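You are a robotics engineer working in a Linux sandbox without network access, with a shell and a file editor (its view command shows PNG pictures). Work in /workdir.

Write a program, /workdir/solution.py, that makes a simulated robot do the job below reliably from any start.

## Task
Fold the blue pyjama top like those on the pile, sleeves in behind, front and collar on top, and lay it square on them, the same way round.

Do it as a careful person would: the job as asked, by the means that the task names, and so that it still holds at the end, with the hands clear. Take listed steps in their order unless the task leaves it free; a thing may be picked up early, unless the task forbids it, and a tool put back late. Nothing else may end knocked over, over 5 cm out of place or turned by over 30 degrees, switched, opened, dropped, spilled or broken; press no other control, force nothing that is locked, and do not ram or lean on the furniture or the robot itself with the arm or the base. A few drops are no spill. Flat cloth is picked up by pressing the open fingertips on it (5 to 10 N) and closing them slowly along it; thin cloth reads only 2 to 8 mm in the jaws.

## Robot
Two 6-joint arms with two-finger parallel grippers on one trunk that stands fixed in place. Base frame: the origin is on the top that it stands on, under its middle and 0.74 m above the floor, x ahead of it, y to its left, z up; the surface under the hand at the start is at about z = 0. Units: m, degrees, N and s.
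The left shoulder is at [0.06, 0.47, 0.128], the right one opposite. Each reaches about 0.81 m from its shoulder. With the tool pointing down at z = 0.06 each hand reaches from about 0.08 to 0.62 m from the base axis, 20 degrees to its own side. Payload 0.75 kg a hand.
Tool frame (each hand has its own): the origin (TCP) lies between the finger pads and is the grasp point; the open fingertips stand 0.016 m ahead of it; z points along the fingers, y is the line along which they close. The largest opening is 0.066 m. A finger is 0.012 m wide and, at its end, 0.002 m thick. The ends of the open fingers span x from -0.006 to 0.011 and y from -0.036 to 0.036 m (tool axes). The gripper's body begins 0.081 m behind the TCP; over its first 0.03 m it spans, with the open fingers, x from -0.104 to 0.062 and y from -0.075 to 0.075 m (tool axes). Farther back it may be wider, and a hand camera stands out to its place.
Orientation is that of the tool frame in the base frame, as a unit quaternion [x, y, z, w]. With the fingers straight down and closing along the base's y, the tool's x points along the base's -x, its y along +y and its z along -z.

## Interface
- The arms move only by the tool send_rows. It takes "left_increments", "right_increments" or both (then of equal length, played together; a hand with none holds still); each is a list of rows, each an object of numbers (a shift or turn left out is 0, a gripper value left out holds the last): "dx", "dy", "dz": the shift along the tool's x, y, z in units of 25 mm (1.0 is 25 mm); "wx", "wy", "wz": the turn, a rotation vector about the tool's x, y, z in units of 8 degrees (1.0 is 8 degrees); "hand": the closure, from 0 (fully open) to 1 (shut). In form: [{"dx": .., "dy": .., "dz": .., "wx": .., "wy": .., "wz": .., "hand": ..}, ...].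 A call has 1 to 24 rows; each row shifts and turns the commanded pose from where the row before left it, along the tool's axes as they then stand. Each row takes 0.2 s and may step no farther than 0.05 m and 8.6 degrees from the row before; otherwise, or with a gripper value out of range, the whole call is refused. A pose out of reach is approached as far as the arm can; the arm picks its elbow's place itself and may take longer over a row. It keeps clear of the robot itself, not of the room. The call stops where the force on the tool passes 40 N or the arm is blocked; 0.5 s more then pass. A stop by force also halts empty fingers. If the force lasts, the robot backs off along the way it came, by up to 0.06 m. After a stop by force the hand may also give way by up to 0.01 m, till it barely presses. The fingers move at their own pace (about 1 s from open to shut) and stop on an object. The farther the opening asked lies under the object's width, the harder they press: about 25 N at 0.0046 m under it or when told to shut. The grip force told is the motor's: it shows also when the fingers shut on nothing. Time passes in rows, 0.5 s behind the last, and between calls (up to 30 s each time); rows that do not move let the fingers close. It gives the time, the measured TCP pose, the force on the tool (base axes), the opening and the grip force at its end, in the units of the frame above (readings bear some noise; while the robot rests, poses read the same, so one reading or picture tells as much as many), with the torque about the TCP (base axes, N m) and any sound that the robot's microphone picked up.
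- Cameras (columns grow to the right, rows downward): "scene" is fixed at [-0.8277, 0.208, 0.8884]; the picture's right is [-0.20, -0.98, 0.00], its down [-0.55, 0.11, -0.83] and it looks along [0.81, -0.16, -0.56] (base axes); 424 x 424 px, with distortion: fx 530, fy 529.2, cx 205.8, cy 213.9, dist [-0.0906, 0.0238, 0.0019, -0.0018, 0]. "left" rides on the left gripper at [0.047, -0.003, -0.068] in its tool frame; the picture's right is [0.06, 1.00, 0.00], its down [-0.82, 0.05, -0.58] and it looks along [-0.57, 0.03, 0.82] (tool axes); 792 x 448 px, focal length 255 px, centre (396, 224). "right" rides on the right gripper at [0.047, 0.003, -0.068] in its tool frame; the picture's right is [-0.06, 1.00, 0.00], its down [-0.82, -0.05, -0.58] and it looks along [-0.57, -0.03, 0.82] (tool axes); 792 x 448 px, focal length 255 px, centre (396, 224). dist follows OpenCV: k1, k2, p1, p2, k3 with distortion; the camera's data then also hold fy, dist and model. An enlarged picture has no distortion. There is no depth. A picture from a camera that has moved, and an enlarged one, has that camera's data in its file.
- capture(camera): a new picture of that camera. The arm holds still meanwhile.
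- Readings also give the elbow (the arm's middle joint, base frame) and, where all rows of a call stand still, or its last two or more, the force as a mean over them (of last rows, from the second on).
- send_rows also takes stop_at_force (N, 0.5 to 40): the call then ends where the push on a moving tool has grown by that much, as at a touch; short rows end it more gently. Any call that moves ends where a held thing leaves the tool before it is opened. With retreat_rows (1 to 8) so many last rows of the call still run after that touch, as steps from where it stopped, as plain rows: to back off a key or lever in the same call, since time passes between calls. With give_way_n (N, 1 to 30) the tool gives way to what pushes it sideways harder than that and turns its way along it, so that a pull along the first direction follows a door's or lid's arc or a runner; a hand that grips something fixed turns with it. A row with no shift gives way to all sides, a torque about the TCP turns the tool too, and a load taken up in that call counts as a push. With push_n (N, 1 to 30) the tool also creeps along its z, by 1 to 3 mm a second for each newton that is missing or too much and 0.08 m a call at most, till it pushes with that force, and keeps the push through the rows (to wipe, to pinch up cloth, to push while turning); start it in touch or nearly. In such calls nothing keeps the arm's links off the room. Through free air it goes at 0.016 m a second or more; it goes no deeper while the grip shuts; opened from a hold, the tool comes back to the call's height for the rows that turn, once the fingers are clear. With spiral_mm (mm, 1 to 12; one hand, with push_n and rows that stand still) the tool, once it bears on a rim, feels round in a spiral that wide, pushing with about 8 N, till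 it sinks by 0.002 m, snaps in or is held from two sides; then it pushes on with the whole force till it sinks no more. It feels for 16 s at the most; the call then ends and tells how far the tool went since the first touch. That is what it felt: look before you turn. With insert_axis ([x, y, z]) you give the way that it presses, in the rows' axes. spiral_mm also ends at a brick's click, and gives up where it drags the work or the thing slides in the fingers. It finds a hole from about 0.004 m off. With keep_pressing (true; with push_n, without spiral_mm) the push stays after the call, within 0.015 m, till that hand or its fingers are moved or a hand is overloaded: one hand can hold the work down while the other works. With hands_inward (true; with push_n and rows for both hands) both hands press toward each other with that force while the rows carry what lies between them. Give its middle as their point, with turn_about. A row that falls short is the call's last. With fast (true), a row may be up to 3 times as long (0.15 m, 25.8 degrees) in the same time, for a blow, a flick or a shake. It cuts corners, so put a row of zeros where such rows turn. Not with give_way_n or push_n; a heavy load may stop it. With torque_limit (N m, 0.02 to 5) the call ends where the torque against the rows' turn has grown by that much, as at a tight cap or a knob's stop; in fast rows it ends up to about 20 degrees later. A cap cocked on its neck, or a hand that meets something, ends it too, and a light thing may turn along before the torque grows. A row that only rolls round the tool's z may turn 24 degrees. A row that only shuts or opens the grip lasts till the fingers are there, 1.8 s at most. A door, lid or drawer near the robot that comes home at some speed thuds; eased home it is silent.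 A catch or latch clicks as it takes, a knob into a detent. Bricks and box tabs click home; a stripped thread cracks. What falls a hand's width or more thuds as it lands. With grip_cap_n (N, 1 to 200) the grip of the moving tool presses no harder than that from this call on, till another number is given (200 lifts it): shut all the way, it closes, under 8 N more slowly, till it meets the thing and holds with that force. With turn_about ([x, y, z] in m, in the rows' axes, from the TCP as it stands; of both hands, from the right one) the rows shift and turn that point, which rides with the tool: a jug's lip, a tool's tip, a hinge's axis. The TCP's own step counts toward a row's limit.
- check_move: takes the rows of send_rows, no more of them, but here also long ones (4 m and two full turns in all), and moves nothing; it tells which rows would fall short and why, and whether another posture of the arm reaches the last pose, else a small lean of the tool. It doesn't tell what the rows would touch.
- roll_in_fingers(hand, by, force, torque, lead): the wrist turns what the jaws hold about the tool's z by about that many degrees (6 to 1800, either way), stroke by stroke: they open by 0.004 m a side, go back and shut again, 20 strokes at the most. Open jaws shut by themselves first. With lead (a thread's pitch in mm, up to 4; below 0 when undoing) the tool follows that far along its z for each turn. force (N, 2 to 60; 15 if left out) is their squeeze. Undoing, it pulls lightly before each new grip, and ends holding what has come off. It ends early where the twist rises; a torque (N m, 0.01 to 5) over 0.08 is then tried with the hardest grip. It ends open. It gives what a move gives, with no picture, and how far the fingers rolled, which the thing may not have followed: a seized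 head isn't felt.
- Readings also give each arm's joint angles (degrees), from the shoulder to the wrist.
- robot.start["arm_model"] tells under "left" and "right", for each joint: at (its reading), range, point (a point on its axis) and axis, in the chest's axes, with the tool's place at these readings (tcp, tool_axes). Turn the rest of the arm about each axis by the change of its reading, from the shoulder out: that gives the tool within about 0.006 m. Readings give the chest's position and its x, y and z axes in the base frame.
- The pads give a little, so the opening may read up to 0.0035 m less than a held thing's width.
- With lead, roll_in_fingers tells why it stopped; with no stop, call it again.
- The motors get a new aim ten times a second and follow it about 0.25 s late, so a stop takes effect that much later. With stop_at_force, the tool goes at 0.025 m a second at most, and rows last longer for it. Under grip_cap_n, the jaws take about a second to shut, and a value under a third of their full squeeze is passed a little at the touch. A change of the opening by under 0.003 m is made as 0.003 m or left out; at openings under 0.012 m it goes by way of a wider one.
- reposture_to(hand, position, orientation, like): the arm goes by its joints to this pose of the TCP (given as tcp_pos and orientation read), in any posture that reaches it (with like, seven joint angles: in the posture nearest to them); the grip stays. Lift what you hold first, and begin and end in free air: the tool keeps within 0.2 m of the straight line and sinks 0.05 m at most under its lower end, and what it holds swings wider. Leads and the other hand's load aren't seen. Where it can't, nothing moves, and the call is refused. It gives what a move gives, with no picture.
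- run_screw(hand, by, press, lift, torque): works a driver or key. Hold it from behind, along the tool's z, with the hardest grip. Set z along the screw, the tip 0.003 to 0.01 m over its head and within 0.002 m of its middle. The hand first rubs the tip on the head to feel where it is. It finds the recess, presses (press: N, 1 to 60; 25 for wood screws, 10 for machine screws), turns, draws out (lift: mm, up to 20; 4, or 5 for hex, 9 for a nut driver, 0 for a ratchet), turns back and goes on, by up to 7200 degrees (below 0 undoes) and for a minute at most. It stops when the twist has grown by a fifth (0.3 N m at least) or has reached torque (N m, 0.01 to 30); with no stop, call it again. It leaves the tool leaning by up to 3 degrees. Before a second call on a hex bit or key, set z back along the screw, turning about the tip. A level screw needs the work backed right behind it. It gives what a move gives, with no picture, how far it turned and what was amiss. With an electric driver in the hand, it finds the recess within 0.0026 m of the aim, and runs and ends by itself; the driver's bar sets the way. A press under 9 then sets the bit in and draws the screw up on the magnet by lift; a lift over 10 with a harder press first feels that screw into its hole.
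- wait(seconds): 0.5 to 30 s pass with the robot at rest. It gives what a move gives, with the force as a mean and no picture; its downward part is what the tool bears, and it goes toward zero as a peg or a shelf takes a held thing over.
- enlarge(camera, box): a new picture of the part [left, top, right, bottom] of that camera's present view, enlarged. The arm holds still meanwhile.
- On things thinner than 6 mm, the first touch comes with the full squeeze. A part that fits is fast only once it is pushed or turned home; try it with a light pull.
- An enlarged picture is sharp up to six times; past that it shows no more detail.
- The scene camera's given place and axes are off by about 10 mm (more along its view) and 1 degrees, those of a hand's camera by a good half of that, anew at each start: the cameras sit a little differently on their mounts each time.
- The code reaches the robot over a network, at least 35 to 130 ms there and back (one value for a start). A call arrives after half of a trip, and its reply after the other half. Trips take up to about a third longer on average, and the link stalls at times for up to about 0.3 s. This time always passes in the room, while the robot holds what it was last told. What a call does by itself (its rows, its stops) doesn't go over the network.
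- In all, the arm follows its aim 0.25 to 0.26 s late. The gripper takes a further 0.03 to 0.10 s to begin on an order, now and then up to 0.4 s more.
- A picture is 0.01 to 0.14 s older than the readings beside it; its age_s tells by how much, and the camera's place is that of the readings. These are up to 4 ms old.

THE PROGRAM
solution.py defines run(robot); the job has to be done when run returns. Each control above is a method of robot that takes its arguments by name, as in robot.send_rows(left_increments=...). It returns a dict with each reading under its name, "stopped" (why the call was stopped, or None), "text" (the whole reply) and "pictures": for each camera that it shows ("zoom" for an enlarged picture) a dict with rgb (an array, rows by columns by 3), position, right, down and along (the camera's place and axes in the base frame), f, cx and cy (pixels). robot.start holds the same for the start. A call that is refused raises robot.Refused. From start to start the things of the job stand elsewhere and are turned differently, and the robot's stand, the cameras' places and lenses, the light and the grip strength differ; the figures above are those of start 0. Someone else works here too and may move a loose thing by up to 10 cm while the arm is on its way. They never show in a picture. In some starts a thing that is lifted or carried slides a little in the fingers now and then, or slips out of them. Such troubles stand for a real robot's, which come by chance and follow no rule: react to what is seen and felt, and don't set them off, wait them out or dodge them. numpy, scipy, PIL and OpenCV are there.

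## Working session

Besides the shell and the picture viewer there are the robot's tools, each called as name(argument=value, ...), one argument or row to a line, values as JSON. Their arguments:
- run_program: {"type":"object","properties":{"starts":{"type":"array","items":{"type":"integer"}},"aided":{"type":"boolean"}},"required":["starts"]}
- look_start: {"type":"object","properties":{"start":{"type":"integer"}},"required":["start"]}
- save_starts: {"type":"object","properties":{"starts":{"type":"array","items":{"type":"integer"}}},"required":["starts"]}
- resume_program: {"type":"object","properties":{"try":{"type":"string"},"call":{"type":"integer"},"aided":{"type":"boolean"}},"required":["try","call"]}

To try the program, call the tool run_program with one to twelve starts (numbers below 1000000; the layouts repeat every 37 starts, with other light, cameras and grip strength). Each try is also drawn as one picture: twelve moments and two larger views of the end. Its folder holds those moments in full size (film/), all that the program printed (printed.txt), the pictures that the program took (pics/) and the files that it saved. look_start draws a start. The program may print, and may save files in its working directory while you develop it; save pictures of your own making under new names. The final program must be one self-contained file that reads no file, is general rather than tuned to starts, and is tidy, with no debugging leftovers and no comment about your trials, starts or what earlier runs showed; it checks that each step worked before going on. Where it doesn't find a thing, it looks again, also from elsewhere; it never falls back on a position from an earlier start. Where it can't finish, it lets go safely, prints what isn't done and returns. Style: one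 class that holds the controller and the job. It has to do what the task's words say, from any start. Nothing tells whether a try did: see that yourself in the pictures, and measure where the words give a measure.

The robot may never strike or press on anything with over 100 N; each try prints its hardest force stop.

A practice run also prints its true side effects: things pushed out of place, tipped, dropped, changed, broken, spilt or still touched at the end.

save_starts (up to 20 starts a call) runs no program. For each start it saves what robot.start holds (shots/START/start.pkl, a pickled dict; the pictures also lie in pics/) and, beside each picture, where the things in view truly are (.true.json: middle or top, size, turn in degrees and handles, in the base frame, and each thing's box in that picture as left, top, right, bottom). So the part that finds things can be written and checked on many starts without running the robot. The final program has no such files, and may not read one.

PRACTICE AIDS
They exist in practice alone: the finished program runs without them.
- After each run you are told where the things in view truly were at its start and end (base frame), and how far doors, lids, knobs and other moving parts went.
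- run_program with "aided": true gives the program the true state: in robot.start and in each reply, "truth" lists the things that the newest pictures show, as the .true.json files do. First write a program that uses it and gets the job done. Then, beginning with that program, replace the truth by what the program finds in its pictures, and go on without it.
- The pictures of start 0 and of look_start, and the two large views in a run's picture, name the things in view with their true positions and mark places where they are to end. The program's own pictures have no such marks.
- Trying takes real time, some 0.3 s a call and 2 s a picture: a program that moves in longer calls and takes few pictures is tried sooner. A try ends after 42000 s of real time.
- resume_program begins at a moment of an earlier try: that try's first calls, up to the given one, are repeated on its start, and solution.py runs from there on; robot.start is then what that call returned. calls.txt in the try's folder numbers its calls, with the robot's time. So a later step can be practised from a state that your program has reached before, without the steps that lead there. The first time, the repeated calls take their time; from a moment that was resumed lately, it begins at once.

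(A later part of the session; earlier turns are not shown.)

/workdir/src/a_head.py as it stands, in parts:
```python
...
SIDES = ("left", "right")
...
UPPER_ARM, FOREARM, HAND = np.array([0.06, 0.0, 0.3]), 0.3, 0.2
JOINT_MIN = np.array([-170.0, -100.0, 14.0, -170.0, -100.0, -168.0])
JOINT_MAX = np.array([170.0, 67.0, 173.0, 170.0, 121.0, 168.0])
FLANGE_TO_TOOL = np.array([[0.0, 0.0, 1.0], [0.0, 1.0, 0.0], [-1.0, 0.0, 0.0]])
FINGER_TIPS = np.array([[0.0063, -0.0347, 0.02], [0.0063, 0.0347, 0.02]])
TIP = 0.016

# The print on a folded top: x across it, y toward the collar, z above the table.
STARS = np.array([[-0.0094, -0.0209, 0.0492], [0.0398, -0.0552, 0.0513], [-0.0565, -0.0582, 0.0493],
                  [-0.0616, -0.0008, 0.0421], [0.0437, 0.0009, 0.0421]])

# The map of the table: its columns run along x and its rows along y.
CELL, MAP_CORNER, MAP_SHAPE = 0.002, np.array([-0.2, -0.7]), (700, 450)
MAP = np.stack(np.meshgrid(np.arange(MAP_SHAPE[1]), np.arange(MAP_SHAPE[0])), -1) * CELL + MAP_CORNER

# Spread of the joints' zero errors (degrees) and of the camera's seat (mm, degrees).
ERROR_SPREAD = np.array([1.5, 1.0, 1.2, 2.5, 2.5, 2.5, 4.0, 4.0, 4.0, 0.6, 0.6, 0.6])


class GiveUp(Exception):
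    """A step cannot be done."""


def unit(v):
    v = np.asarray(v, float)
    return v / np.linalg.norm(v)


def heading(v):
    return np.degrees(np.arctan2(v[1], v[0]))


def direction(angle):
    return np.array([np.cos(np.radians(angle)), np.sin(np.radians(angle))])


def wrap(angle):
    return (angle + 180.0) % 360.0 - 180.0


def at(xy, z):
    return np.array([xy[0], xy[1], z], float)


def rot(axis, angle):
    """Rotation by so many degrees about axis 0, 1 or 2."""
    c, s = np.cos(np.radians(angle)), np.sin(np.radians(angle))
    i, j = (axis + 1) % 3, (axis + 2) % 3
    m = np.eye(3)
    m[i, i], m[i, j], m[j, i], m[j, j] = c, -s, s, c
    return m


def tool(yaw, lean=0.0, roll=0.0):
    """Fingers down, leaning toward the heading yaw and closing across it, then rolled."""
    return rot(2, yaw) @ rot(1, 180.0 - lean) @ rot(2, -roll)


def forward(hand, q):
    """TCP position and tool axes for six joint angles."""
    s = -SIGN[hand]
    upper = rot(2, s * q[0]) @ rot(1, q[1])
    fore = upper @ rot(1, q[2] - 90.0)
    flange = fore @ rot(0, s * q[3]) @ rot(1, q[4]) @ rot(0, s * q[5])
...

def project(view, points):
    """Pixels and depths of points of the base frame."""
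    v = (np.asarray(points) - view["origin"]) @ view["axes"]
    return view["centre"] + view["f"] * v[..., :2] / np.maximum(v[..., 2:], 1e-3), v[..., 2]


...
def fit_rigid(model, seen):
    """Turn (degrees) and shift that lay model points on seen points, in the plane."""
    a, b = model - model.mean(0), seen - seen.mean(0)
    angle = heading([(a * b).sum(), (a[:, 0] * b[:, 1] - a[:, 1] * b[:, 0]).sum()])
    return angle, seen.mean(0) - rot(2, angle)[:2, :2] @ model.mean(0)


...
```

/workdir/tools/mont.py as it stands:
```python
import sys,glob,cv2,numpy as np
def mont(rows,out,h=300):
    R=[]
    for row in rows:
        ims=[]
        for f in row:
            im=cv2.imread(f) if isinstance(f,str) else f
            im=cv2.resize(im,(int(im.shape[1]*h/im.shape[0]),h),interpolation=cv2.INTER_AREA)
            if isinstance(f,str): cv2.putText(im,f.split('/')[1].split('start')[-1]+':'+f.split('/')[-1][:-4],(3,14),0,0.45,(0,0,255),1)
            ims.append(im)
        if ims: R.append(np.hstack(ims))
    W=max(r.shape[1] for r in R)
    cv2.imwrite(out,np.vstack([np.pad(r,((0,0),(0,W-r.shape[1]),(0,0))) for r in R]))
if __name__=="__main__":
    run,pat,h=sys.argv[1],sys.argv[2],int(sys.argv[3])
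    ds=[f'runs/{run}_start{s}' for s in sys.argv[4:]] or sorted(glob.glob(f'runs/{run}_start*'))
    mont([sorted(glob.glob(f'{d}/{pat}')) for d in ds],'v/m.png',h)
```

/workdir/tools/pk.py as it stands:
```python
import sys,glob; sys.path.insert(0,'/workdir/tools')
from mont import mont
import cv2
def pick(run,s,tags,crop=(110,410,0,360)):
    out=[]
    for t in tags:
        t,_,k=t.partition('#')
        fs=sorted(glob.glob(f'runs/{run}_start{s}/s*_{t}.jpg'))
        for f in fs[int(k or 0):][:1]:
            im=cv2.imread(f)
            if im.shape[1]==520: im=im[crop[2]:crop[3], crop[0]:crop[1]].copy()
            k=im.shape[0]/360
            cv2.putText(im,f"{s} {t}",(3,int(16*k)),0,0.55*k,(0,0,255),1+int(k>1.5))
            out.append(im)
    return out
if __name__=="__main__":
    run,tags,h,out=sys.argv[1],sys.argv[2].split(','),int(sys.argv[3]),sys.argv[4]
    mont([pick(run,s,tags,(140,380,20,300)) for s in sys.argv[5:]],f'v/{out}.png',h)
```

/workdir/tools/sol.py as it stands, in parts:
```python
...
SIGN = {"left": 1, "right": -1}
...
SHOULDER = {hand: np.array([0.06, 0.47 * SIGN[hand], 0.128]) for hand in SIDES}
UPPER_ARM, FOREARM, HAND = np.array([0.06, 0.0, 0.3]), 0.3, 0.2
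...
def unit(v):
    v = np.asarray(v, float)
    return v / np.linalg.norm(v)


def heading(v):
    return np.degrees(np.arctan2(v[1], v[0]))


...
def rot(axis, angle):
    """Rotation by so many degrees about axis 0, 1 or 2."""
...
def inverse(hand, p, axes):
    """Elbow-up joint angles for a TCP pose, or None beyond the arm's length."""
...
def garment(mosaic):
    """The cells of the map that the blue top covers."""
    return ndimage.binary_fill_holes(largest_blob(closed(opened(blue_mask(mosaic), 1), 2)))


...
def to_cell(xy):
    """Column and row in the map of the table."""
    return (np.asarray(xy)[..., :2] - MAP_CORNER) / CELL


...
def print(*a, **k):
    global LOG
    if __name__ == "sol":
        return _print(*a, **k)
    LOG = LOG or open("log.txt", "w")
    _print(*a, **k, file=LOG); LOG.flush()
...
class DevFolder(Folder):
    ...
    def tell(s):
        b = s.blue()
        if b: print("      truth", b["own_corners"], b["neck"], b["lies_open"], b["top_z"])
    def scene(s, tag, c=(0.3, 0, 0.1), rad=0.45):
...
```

```bash
cd /workdir && cat > tools/fitbody.py <<'E'
import sys,pickle,re,numpy as np; sys.path.insert(0,'tools')
from sol import *
import builtins; print=builtins.print
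B={0:[],1:[],2:[]}
for k in range(6):
    for mode,pa,pb,R,other,text in pickle.load(open(f'runs/013_start{k}/probe.pkl','rb')):
        m=re.search(r"\(row (\d+): the arm would meet (the robot's body|the other arm); short by ([\d.]+) m and ([\d.]+)",text)
        if not m or int(m[1])<4 or float(m[4])>0.5 or (mode==2)!=('other' in m[2]): continue
        t=(int(m[1])-2)/22; p=pa+t*(pb-pa)-unit(pb-pa)*float(m[3])
        if inverse('left',p,R) is None: continue
        B[mode].append((p,R,other))
print({k:len(v) for k,v in B.items()})
def joints(hand,p,R):
    q=inverse(hand,p,R); up=rot(2,-SIGN[hand]*q[0])@rot(1,q[1])
    return SHOULDER[hand]+up@UPPER_ARM, SHOULDER[hand]+up@[0,0,.3]
D={}
for m,v in B.items():
    D[m]=dict(p=np.array([a[0] for a in v]),R=np.array([a[1] for a in v]),e=np.array([joints('left',a[0],a[1]) for a in v]),
              p2=np.array([a[2][0] for a in v]),R2=np.array([a[2][1] for a in v]),e2=np.array([joints('right',*a[2]) for a in v]))
# tool balls: x,y,z,r (mirrored in y when y != 0)
T0=np.array([[0.003,.035,0.005,.012],[0,.037,-.035,.018],[0,.05,-.09,.03],[-.08,0,-.105,.035],[.045,0,-.08,.02],[0,0,-.13,.045],[0,0,-.2,.035]])
mir=[0,1,2]
def balls(T,p,R,e,rf):
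    T=np.vstack([T,T[mir]*[1,-1,1,1]]); c=p[:,None]+np.einsum('nij,kj->nki',R,T[:,:3]); w=p-0.2*R[:,:,2]
    fa=w[:,None]+np.linspace(0,1,7)[1:,None]*(e[:,0]-w)[:,None]
    return np.concatenate([c,fa],1),np.r_[T[:,3],[rf]*6]
def seg(c,a,b):
    a,b=a[:,None],b[:,None]; t=np.clip(((c-a)*(b-a)).sum(-1)/((b-a)**2).sum(-1),0,1)[...,None]
    return np.linalg.norm(c-a-t*(b-a),axis=-1)
def cyl(c,xy,r,h):
    a=np.hypot(*(c[...,:2]-xy).transpose(2,0,1))-r; b=c[...,2]-h
    return np.hypot(np.maximum(a,0),np.maximum(b,0))+np.minimum(np.maximum(a,b),0)
def clear(x):
    T=T0+x[:28].reshape(7,4); T[3:,1]=0; rf,ru,rb,hb,rb2,hb2,rp,rp2,hp=x[28:]; out=[]
    for m in range(3):
        d=D[m]; c,r=balls(T,d['p'],d['R'],d['e'],rf); n=len(c)
        if m<2:
            own=np.minimum(cyl(c,[.06,.47],rb,hb),cyl(c,[.06,.47],rb2,hb2))[:,:10]-r[:10]
            up=seg(c,np.tile(SHOULDER['left'],(n,1)),d['e'][:,1])[:,:10]-r[:10]-ru
            post=np.minimum(cyl(c,[0,0],rp,9),cyl(c,[0,0],rp2,hp))-r
            out.append(np.minimum(np.minimum(own.min(1),up.min(1)),post.min(1)))
        else:
            c2,_=balls(T,d['p2'],d['R2'],d['e2'],rf)
            out.append((np.linalg.norm(c[:,:,None]-c2[:,None],axis=-1)-r[:,None]-r).min((1,2)))
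    return out
x0=np.r_[np.zeros(28),.03,.04,.1,.03,.07,.17,.03,.055,.06]
print([np.percentile(o,[2,10,50,90,98]).round(3) for o in clear(x0)])
x=least_squares(lambda x:np.r_[np.concatenate(clear(x))/.005,(x-x0)/.01],x0,loss='soft_l1').x
print([np.percentile(o,[2,10,50,90,98]).round(3) for o in clear(x)])
print((T0+x[:28].reshape(7,4)).round(3),x[28:].round(3))
d=D[0]; o=clear(x)[0]; a=np.degrees(np.arctan2(d['p'][:,1]-.47,d['p'][:,0]-.06)); low=d['p'][:,2]<.03
for lo in range(-150,100,30): s=(a>lo)&(a<lo+30); print(lo,np.percentile(o[s&low],[10,50,90]).round(3),np.percentile(o[s&~low],[10,50,90]).round(3))
E
python3 tools/fitbody.py
```

```text
{0: 579, 1: 661, 2: 711}
[array([-0.025, -0.016,  0.021,  0.038,  0.07 ]), array([-0.053, -0.038, -0.005,  0.005,  0.028]), array([-0.046, -0.038, -0.02 , -0.002,  0.005])]
[array([-0.014, -0.009, -0.   ,  0.01 ,  0.04 ]), array([-0.029, -0.015, -0.   ,  0.017,  0.047]), array([-0.017, -0.009,  0.   ,  0.008,  0.013])]
[[ 0.005  0.04  -0.001  0.009]
 [-0.003  0.051 -0.046  0.01 ]
 [-0.005  0.074 -0.088  0.011]
 [-0.097  0.    -0.117  0.022]
 [ 0.054 -0.    -0.087  0.01 ]
 [-0.     0.    -0.159  0.04 ]
 [ 0.004 -0.    -0.207  0.025]] [0.039 0.056 0.115 0.096 0.052 0.16  0.014 0.054 0.074]
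-150 [-0.002  0.012  0.066] [-0.007 -0.001  0.007]
-120 [-0.006 -0.     0.008] [-0.009 -0.001  0.009]
-90 [-0.01  -0.003  0.005] [-0.008  0.002  0.009]
-60 [-0.009 -0.002  0.007] [-0.008  0.     0.008]
-30 [-0.009 -0.002  0.007] [-0.004 -0.     0.006]
0 [-0.008  0.001  0.007] [-0.007 -0.     0.006]
30 [-0.008 -0.001  0.006] [-0.006  0.001  0.008]
60 [-0.01  -0.     0.006] [-0.008 -0.001  0.014]
90 [-0.011  0.001  0.009] [-0.006  0.007  0.011]
```

```bash
cd /workdir
python3 - <<'E'
import sys,glob; sys.path.insert(0,'tools')
from pk import *
rows=[sorted(glob.glob(f'runs/012_start{s}/s*_pile.jpg'))[:3] for s in (11,13,25)]
rows.append([sorted(glob.glob(f'runs/012_start{s}/s*_edge.jpg'))[0] for s in (33,5,22)]+sorted(glob.glob('runs/011_start3/s*_L.jpg')))
mont(rows,'v/m.png',280)
E
```

```text
(no output)
```

View /workdir/v/m.png

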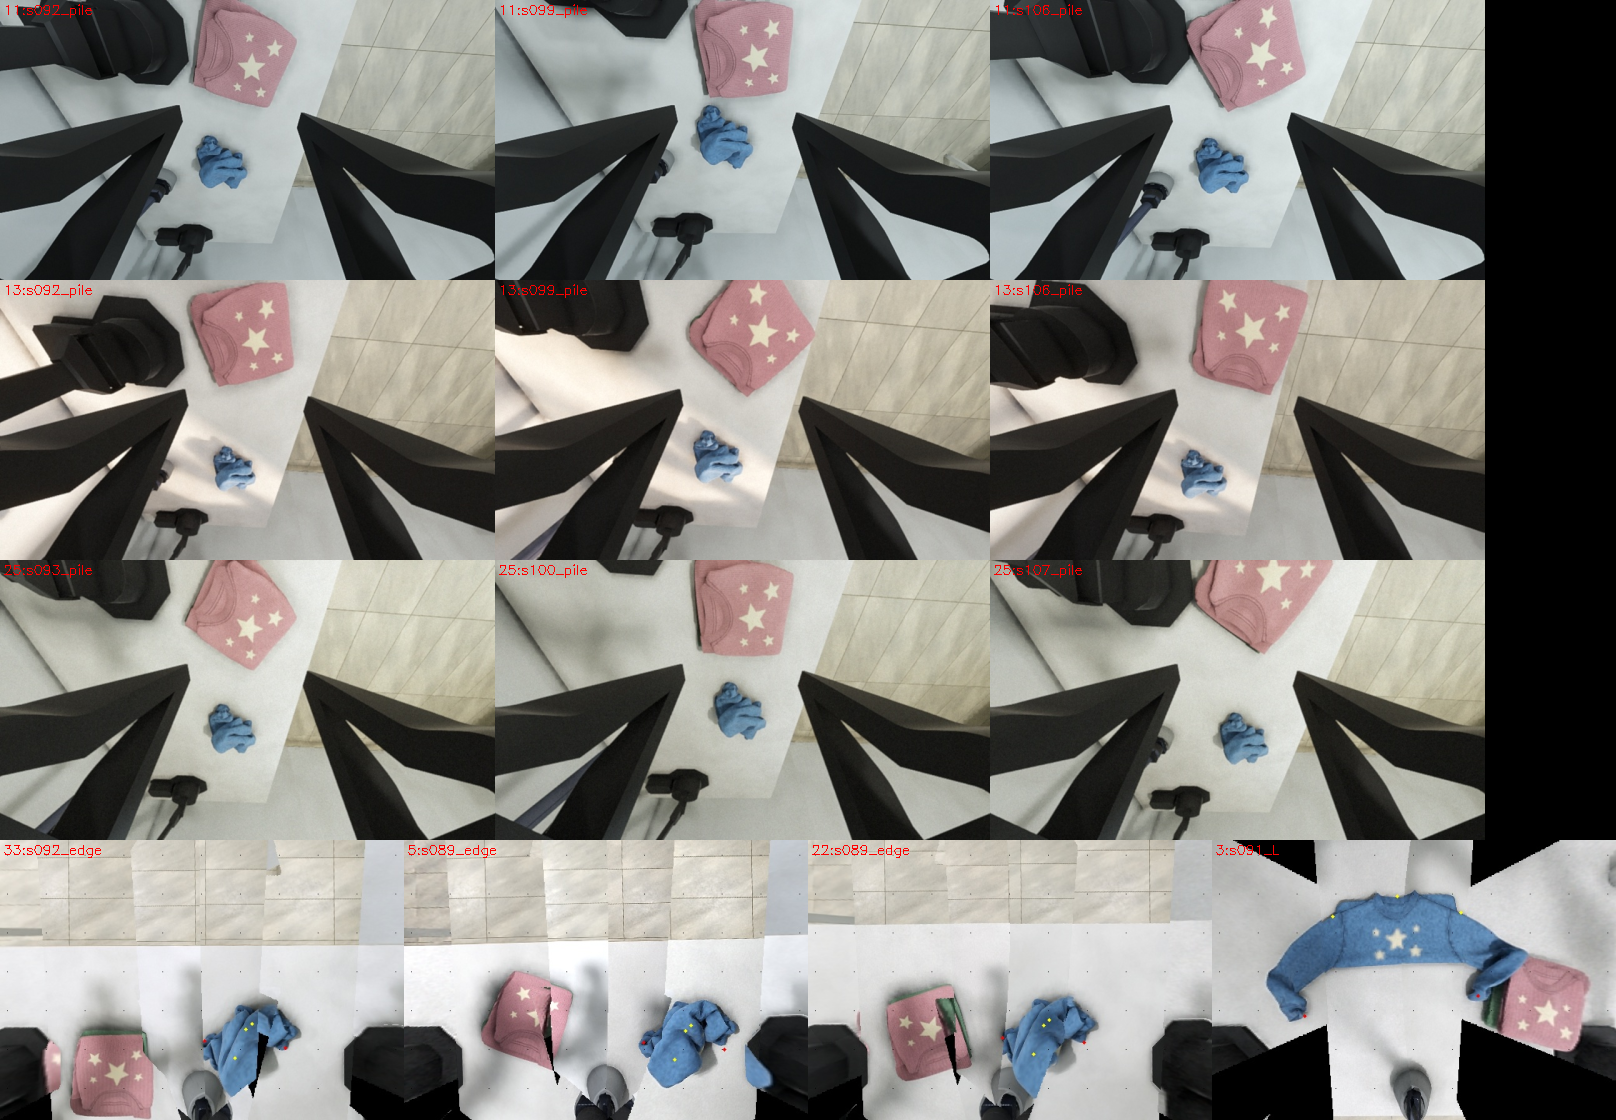

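```bash
cd /workdir && cat > tools/tr.py <<'E'
import json,glob,numpy as np
def truth(k):
    T={}
    for f in glob.glob(f'/workdir/shots/{k%37}/pics/*.true.json'):
        for t in json.load(open(f))['things']: T[t['name'].replace('folded ','').split()[0]]=t
    return T
E
python3 - <<'E'
import sys,glob; sys.path.insert(0,'tools')
from pk import *; from tr import *; import sol
ims=[]
for d in sorted(glob.glob('runs/012_start*'))[:6]+['runs/012_start33','runs/012_start5']+[f'runs/011_start{k}' for k in (3,6,16,23)]:
    k=int(d.split('start')[1]); m=cv2.imread(glob.glob(d+'/m*_heap.png')[0]); B=truth(k)['blue']; oc=np.array(B['own_corners'])[:2,:2]
    g=sol.garment(m[...,::-1].astype('f4')/180)
    c=sol.to_cell(oc.mean(0)); a=sol.heading(oc[1]-oc[0])
    M=cv2.getRotationMatrix2D((float(c[0]),float(c[1])),a,2.6); M[:,2]+=np.array([220,190])-c
    im=cv2.warpAffine(np.clip(m*1.3,0,255).astype('u1'),M,(440,330),flags=cv2.INTER_CUBIC); gg=cv2.warpAffine(g.astype('u1'),M,(440,330))
    cv2.drawContours(im,cv2.findContours(gg,0,1)[0],-1,(0,255,0),1)
    for p in oc: cv2.circle(im,tuple((M@np.r_[sol.to_cell(p),1]).astype(int).tolist()),3,(0,0,255),-1)
    cv2.putText(im,str(k),(5,20),0,.6,(0,0,255),2); ims.append(im)
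mont([ims[i:i+4] for i in (0,4,8)],'v/m.png',330)
E
```

```text
(no output)
```

View /workdir/v/m.png

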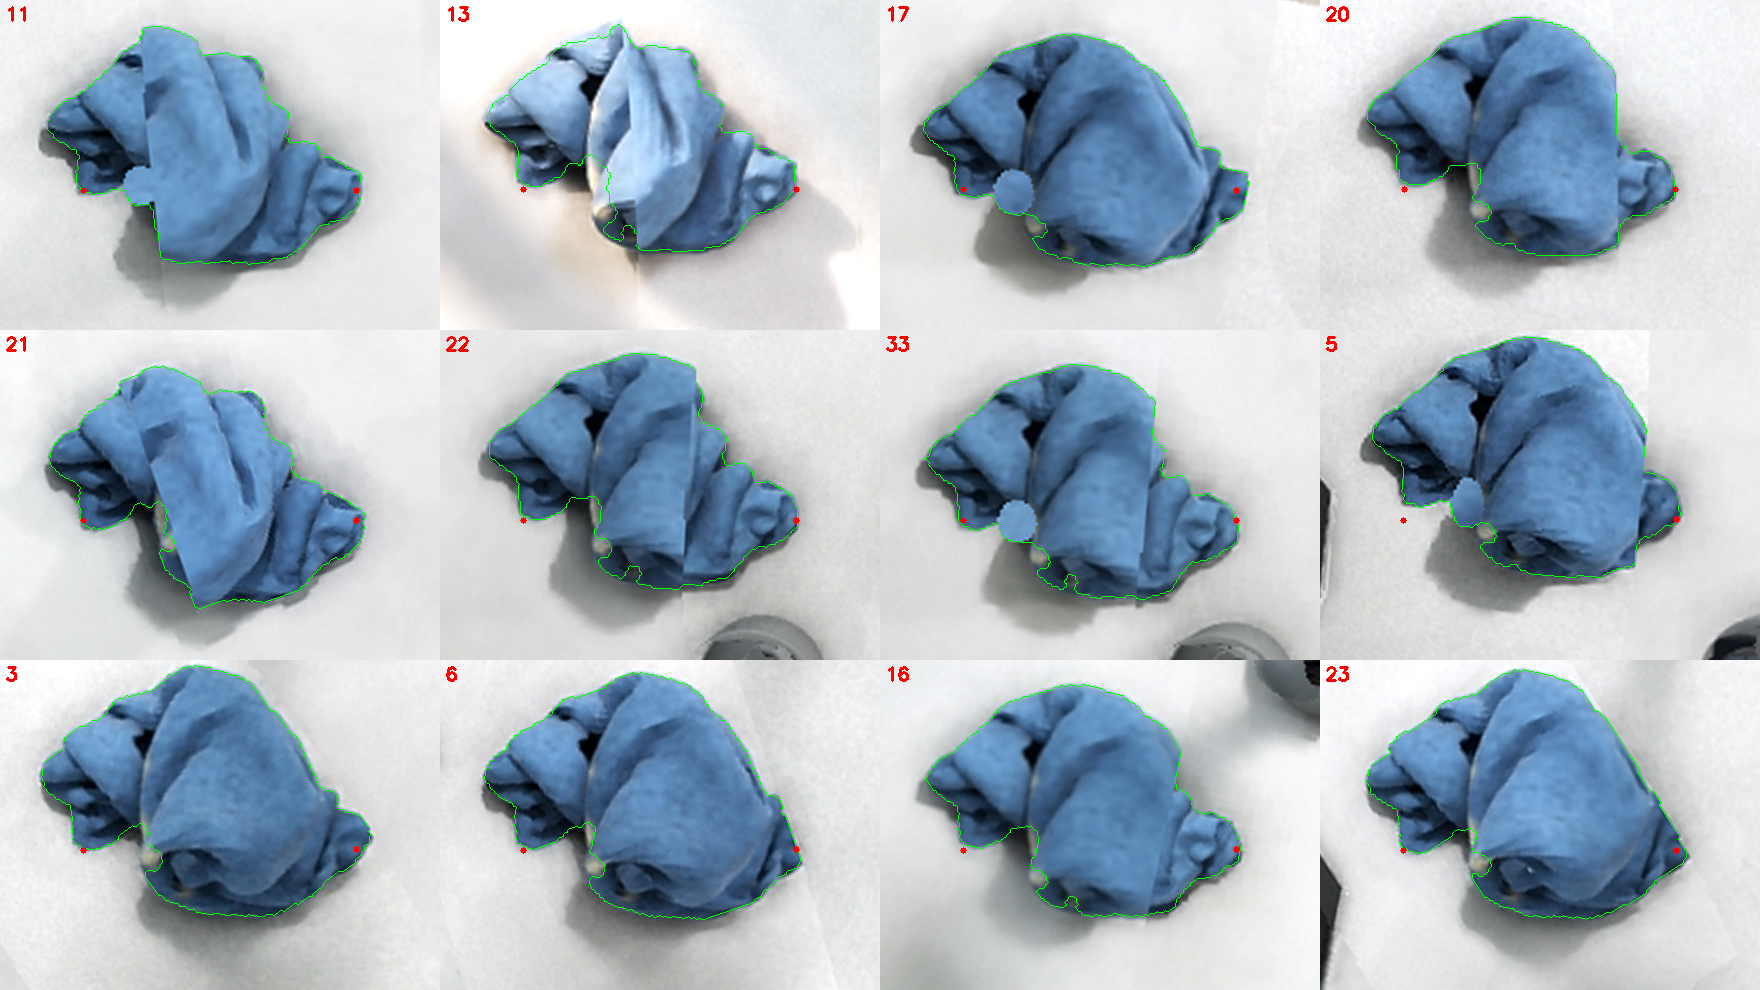

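```bash
cd /workdir && cat >> tools/fitbody.py <<'E'
d=D[1]; o=clear(x)[1]; z=d['p'][:,2]; a=np.degrees(np.arctan2(d['p'][:,1],d['p'][:,0]))
for z0,z1 in ((0,.03),(.03,.12),(.12,.22),(.22,.32),(.32,.41)):
    print(z0,[np.percentile(o[(z>z0)&(z<z1)&(a>lo)&(a<lo+45)],[10,50,90]).round(3) for lo in (-30,15,60,105)])
# richer model
T0=np.array([[.005,.04,0,.009],[-.003,.051,-.046,.01],[-.005,.074,-.09,.013],[-.09,.01,-.115,.026],[0,.04,-.1,.025],[.054,0,-.087,.012],[0,0,-.03,.015],[-.05,0,-.125,.022],[0,0,-.115,.035],[0,0,-.159,.04],[.004,0,-.207,.028]])
mir=[0,1,2,3,4]; K=len(T0); n_=K+5
def clear(x):
    T=T0+x[:4*K].reshape(K,4); T[5:,1]=0; rf,ru,rb,hb,rb2,hb2,rp,rp2,hp,lean,px=x[4*K:]; out=[]
    for m in range(3):
        d=D[m]; c,r=balls(T,d['p'],d['R'],d['e'],rf); n=len(c)
        if m<2:
            own=np.minimum(cyl(c,[.06,.47],rb,hb),cyl(c,[.06,.47],rb2,hb2))[:,:n_]-r[:n_]
            up=seg(c,np.tile(SHOULDER['left'],(n,1)),d['e'][:,1])[:,:n_]-r[:n_]-ru
            post=np.minimum(np.hypot(c[...,0]-px-lean*c[...,2],c[...,1])-rp,cyl(c,[0,0],rp2,hp))-r
            out.append(np.minimum(np.minimum(own.min(1),up.min(1)),post.min(1)))
        else:
            c2,_=balls(T,d['p2'],d['R2'],d['e2'],rf)
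            out.append((np.linalg.norm(c[:,:,None]-c2[:,None],axis=-1)-r[:,None]-r).min((1,2)))
    return out
x0=np.r_[np.zeros(4*K),.039,.056,.115,.096,.052,.16,.014,.054,.074,0,0]
sd=np.r_[np.full(4*K,.002),np.full(9,.01),.3,.02]
x=least_squares(lambda x:np.r_[np.concatenate(clear(x))/.005,(x-x0)/sd],x0,loss='soft_l1').x
print([np.percentile(o,[2,10,50,90,98]).round(3) for o in clear(x)])
print((T0+x[:4*K].reshape(K,4)).round(3).tolist(),x[4*K:].round(3))
E
python3 tools/fitbody.py | tail -n 8
```

```text
0 [-0.008  0.001  0.007] [-0.007 -0.     0.006]
30 [-0.008 -0.001  0.006] [-0.006  0.001  0.008]
60 [-0.01  -0.     0.006] [-0.008 -0.001  0.014]
90 [-0.011  0.001  0.009] [-0.006  0.007  0.011]
0 [array([-0.01 , -0.001,  0.005]), array([-0.012, -0.001,  0.008]), array([-0.009,  0.001,  0.008]), array([-0.004,  0.002,  0.012])]
0.03 [array([-0.023, -0.014,  0.002]), array([-0.016, -0.002,  0.009]), array([-0.019, -0.002,  0.011]), array([-0.005,  0.007,  0.024])]
0.12 [array([-0.038, -0.034, -0.006]), array([-0.028, -0.011,  0.005]), array([-0.015,  0.002,  0.026]), array([-0.007,  0.035,  0.056])]
0.22 [array([-0.025, -0.013, -0.007]), array([-0.035, -0.021, -0.014]), array([-0.016, -0.002,  0.021]), array([-0.005,  0.032,  0.071])]Traceback (most recent call last):
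  File "/workdir/tools/fitbody.py", line 55, in <module>
    print(z0,[np.percentile(o[(z>z0)&(z<z1)&(a>lo)&(a<lo+45)],[10,50,90]).round(3) for lo in (-30,15,60,105)])
              ~~~~~~~~~~~~~^^^^^^^^^^^^^^^^^^^^^^^^^^^^^^^^^^^^^^^^^^^^^^
    return _quantile_unchecked(
        a, q, axis, out, overwrite_input, method, keepdims, weights)
    return _ureduce(a,
                    func=_quantile_ureduce_func,
    ...<5 lines>...
                    overwrite_input=overwrite_input,
                    method=method)
    r = func(a, **kwargs)
    result = _quantile(arr,
                       quantiles=q,
    ...<2 lines>...
                       out=out,
                       weights=wgt)
    slices_having_nans = np.isnan(arr[-1, ...])
                                  ~~~^^^^^^^^^
IndexError: index -1 is out of bounds for axis 0 with size 0
```

```bash
cd /workdir && sed -i 's/,(.22,.32),(.32,.41)):/,):/' tools/fitbody.py && python3 tools/fitbody.py | tail -n 3
```

```text
0.12 [array([-0.038, -0.034, -0.006]), array([-0.028, -0.011,  0.005]), array([-0.015,  0.002,  0.026]), array([-0.007,  0.035,  0.056])]
[array([-0.013, -0.008, -0.   ,  0.01 ,  0.044]), array([-0.01 , -0.007, -0.   ,  0.007,  0.011]), array([-0.014, -0.008, -0.   ,  0.007,  0.011])]
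[[0.004, 0.039, -0.002, 0.008], [-0.003, 0.049, -0.046, 0.01], [-0.007, 0.07, -0.087, 0.011], [-0.1, 0.015, -0.113, 0.011], [0.009, 0.048, -0.113, 0.007], [0.053, -0.0, -0.086, 0.008], [0.0, -0.0, -0.036, 0.008], [-0.053, -0.0, -0.123, 0.005], [-0.001, -0.0, -0.116, 0.015], [-0.001, 0.0, -0.159, 0.041], [-0.0, -0.0, -0.203, 0.026]] [ 0.042  0.057  0.117  0.096  0.052  0.158  0.023  0.055  0.072 -0.337  0.033]
```

```bash
cd /workdir && mkdir -p old && cp -r src old/src_run013 && python3 - <<'E'
import re
s=open('src/a_head.py').read()
a=s.index('def unit(v):'); b=s.index('def project(view, points):')
new='''def unit(v):
    v = np.asarray(v, float)
    return v / np.linalg.norm(v)


def angle_of(x, y):
    return np.degrees(np.arctan2(y, x))


def heading(v):
    return angle_of(v[..., 0], v[..., 1])


def direction(angle):
    return np.stack([np.cos(np.radians(angle)), np.sin(np.radians(angle))], -1)


def wrap(angle):
    return (angle + 180.0) % 360.0 - 180.0


def at(xy, z):
    """Points of the plane, given a third value."""
    return np.stack(np.broadcast_arrays(xy[..., 0], xy[..., 1], z), -1)


def rot(axis, angle):
    """Rotation by so many degrees about axis 0, 1 or 2."""
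    c, s = np.cos(np.radians(angle)), np.sin(np.radians(angle))
    i, j = (axis + 1) % 3, (axis + 2) % 3
    m = np.zeros(np.shape(angle) + (3, 3))
    m[..., axis, axis], m[..., i, i], m[..., i, j], m[..., j, i], m[..., j, j] = 1.0, c, -s, s, c
    return m


def tool(yaw, lean=0.0, roll=0.0):
    """Fingers down, leaning toward the heading yaw and closing across it, then rolled."""
    return rot(2, yaw) @ rot(1, 180.0 - lean) @ rot(2, -roll)


def touching(xy, axes, z=0.0):
    """The pose at which the fingertips stand on the level z at xy."""
    drop = -TIP * axes[..., 2, 2] + np.maximum(0.006 * axes[..., 2, 0], -0.011 * axes[..., 2, 0])
    return at(xy - TIP * axes[..., :2, 2], z + drop), axes


def forward(hand, q):
    """TCP position and tool axes for six joint angles."""
    s = -SIGN[hand]
    upper = rot(2, s * q[..., 0]) @ rot(1, q[..., 1])
    fore = upper @ rot(1, q[..., 2] - 90.0)
    flange = fore @ rot(0, s * q[..., 3]) @ rot(1, q[..., 4]) @ rot(0, s * q[..., 5])
    return SHOULDER[hand] + upper @ UPPER_ARM + FOREARM * fore[..., 0] + HAND * flange[..., 0], flange @ FLANGE_TO_TOOL


def inverse(hand, p, axes):
    """Elbow-up joint angles for TCP poses; not a number beyond the arm's length."""
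    s, upper = -SIGN[hand], np.linalg.norm(UPPER_ARM)
    wrist = p - HAND * axes[..., 2] - SHOULDER[hand]
    out, span = np.hypot(wrist[..., 0], wrist[..., 1]), np.linalg.norm(wrist, axis=-1)
    span = np.where((span > 0.06) & (span < upper + FOREARM), span, np.nan)
    rise = np.arctan2(wrist[..., 2], out) + np.arccos((upper ** 2 + span ** 2 - FOREARM ** 2) / (2 * upper * span))
    shoulder = 90.0 - np.degrees(rise + np.arctan2(UPPER_ARM[0], UPPER_ARM[2]))
    dip = -angle_of(out - upper * np.cos(rise), wrist[..., 2] - upper * np.sin(rise))
    m = np.swapaxes(rot(2, heading(wrist)) @ rot(1, dip), -1, -2) @ axes @ FLANGE_TO_TOOL.T
    return np.stack([s * heading(wrist), shoulder, dip - shoulder + 90.0, s * angle_of(-m[..., 2, 0], m[..., 1, 0]),
                     np.degrees(np.arccos(np.clip(m[..., 0, 0], -1, 1))), s * angle_of(m[..., 0, 2], m[..., 0, 1])], -1)


def arm_balls(hand, p, axes):
    """Centres of the balls that cover hand and forearm, and the upper arm's direction."""
    q = inverse(hand, p, axes)
    upper = rot(2, -SIGN[hand] * q[..., 0]) @ rot(1, q[..., 1])
    wrist, elbow = (p - HAND * axes[..., 2])[..., None, :], (SHOULDER[hand] + upper @ UPPER_ARM)[..., None, :]
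    centres = [p[..., None, :] + HAND_BALLS[:, :3] @ np.swapaxes(axes, -1, -2),
               wrist + np.linspace(0, 1, 7)[1:, None] * (elbow - wrist)]
    return np.concatenate(centres, -2), upper[..., 2]


def clearance(hand, p, axes):
    """Room between the arm and its own base, its upper arm and the post."""
    centres, upper = arm_balls(hand, p, axes)

    def from_drum(xy, radius, height):
        return np.maximum(np.linalg.norm(centres[..., :2] - xy, axis=-1) - radius, centres[..., 2] - height)

    offset = centres - SHOULDER[hand]
    along = np.clip((offset * upper[..., None, :]).sum(-1), 0.0, 0.3)[..., None] * upper[..., None, :]
    own = np.minimum(from_drum(SHOULDER[hand][:2], *ARM_BASE), np.linalg.norm(offset - along, axis=-1) - 0.057)
    own[..., len(HAND_BALLS):] = np.inf
    pole = np.hypot(centres[..., 0] - 0.033 + 0.34 * centres[..., 2], centres[..., 1]) - 0.023
    return (np.minimum(np.minimum(own, pole), from_drum(0.0, *POST_FOOT)) - BALL_RADII).min(-1)


def separation(left, right):
    """Room between the two arms in these poses."""
    a, b = arm_balls("left", *left)[0], arm_balls("right", *right)[0]
    gaps = np.linalg.norm(a[..., :, None, :] - b[..., None, :, :], axis=-1) - BALL_RADII[:, None] - BALL_RADII
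    return gaps.min((-1, -2))


def reaches(hand, p, axes, room=0.012):
    """Whether the arm takes these poses with its joints off their limits and with room to spare."""
    q = inverse(hand, p, axes)
    front = (arm_balls(hand, p, axes)[0][..., 0] + BALL_RADII).max(-1)
    return ((q > JOINT_MIN) & (q < JOINT_MAX)).all(-1) & (clearance(hand, p, axes) > room) & (front < WORK_DEPTH)


def pushed(pile, side, curve, length):
    """A pile's pose (x, y, yaw) after a push along an arc, and the pose of the fingertips behind it."""
    turn = np.degrees(curve * length)
    start = pile[..., 2] + 90.0 * side
    centre = pile[..., :2] + (length * np.sinc(turn / 360))[..., None] * direction(start + turn / 2)
    aside = np.interp(curve, PUSH_CURVES, PUSH_OFFSETS)[..., None]
    tips = centre - HALF * direction(start + turn) + aside * direction(start + turn - 90)
    return at(centre, pile[..., 2] + turn), at(tips, start + turn)


def pushing_pose(tips, style, z=PUSH_LEVEL):
    return touching(tips[..., :2], tool(tips[..., 2], *style), z)


def pose_miss(pile, goal):
    """How far piles are from a pose, with 4 degrees counted as a centimetre."""
    return np.hypot(np.linalg.norm(pile[..., :2] - goal[:2], axis=-1), wrap(pile[..., 2] - goal[2]) / 400)


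'''
s=s[:a]+new+s[b:]
s=s.replace('''JOINT_MIN = np.array([-170.0, -100.0, 14.0, -170.0, -100.0, -168.0])
JOINT_MAX = np.array([170.0, 67.0, 173.0, 170.0, 121.0, 168.0])''','''JOINT_MIN = np.array([-165.0, -96.0, 28.0, -115.0, 12.0, -162.0])
JOINT_MAX = np.array([165.0, 64.0, 168.0, 115.0, 117.0, 162.0])''')
s=s.replace('''TIP = 0.016
''','''TIP = 0.016

# The hand as balls (x, y, z in the tool frame, radius), and what stands round it (radius, height).
HAND_BALLS = np.array(
    [[x, side * y, z, radius] for side in (1, -1) for x, y, z, radius in (
        (0.004, 0.039, -0.002, 0.008), (-0.003, 0.049, -0.046, 0.011), (-0.007, 0.07, -0.088, 0.012),
        (-0.098, 0.015, -0.113, 0.014), (0.0, 0.04, -0.105, 0.018))]
    + [[0.053, 0, -0.086, 0.009], [0, 0, -0.03, 0.01], [-0.055, 0, -0.12, 0.015], [0, 0, -0.159, 0.041],
       [0, 0, -0.203, 0.028]])
BALL_RADII = np.r_[HAND_BALLS[:, 3], np.full(6, 0.04)]
ARM_BASE, POST_FOOT = (0.117, 0.096), (0.055, 0.072)
WORK_DEPTH = 0.56

# The pile: half its side and its height. Pushed this far off its middle, it slides along these curves (1/m).
HALF, PILE_TOP = 0.102, 0.05
PUSH_OFFSETS, PUSH_CURVES = np.array([-0.054, -0.04, 0.0, 0.04, 0.054]), np.array([-6.5, -3.5, 0.0, 3.5, 6.5])
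PUSH_LEVEL = 0.01
PUSH_STYLES = [(hand, style) for style in ((30, 0), (-30, 180), (18, 0), (-18, 180)) for hand in SIDES]
''')
s=s.replace('''    angle = heading([(a * b).sum(), (a[:, 0] * b[:, 1] - a[:, 1] * b[:, 0]).sum()])''','''    angle = angle_of((a * b).sum(), (a[:, 0] * b[:, 1] - a[:, 1] * b[:, 0]).sum())''')
open('src/a_head.py','w').write(s)
E
python3 - <<'E'
import numpy as np,sys
exec(open('/workdir/src/a_head.py').read())
# lean/roll convention: roll 180 keeps the lean toward yaw?
for st in ((30,0),(30,180),(-30,180)): print(st, tool(0,*st)[:,2].round(2), tool(0,*st)[:,0].round(2))
p=np.array([.3,.2,.1]); R=tool(-20,25,10); q=inverse('left',p,R); print(q,forward('left',q)[0],clearance('left',p,R),reaches('left',p,R))
E
```

```text
(30, 0) [ 0.5   0.   -0.87] [-0.87  0.   -0.5 ]
(30, 180) [ 0.5   0.   -0.87] [ 0.87 -0.    0.5 ]
(-30, 180) [-0.5   0.   -0.87] [ 0.87 -0.   -0.5 ]
[ 56.33523195  -5.58255953 125.8370177  -22.27419413  41.34797172
  60.780087  ] [0.3 0.2 0.1] 0.14580214125922128 True
```

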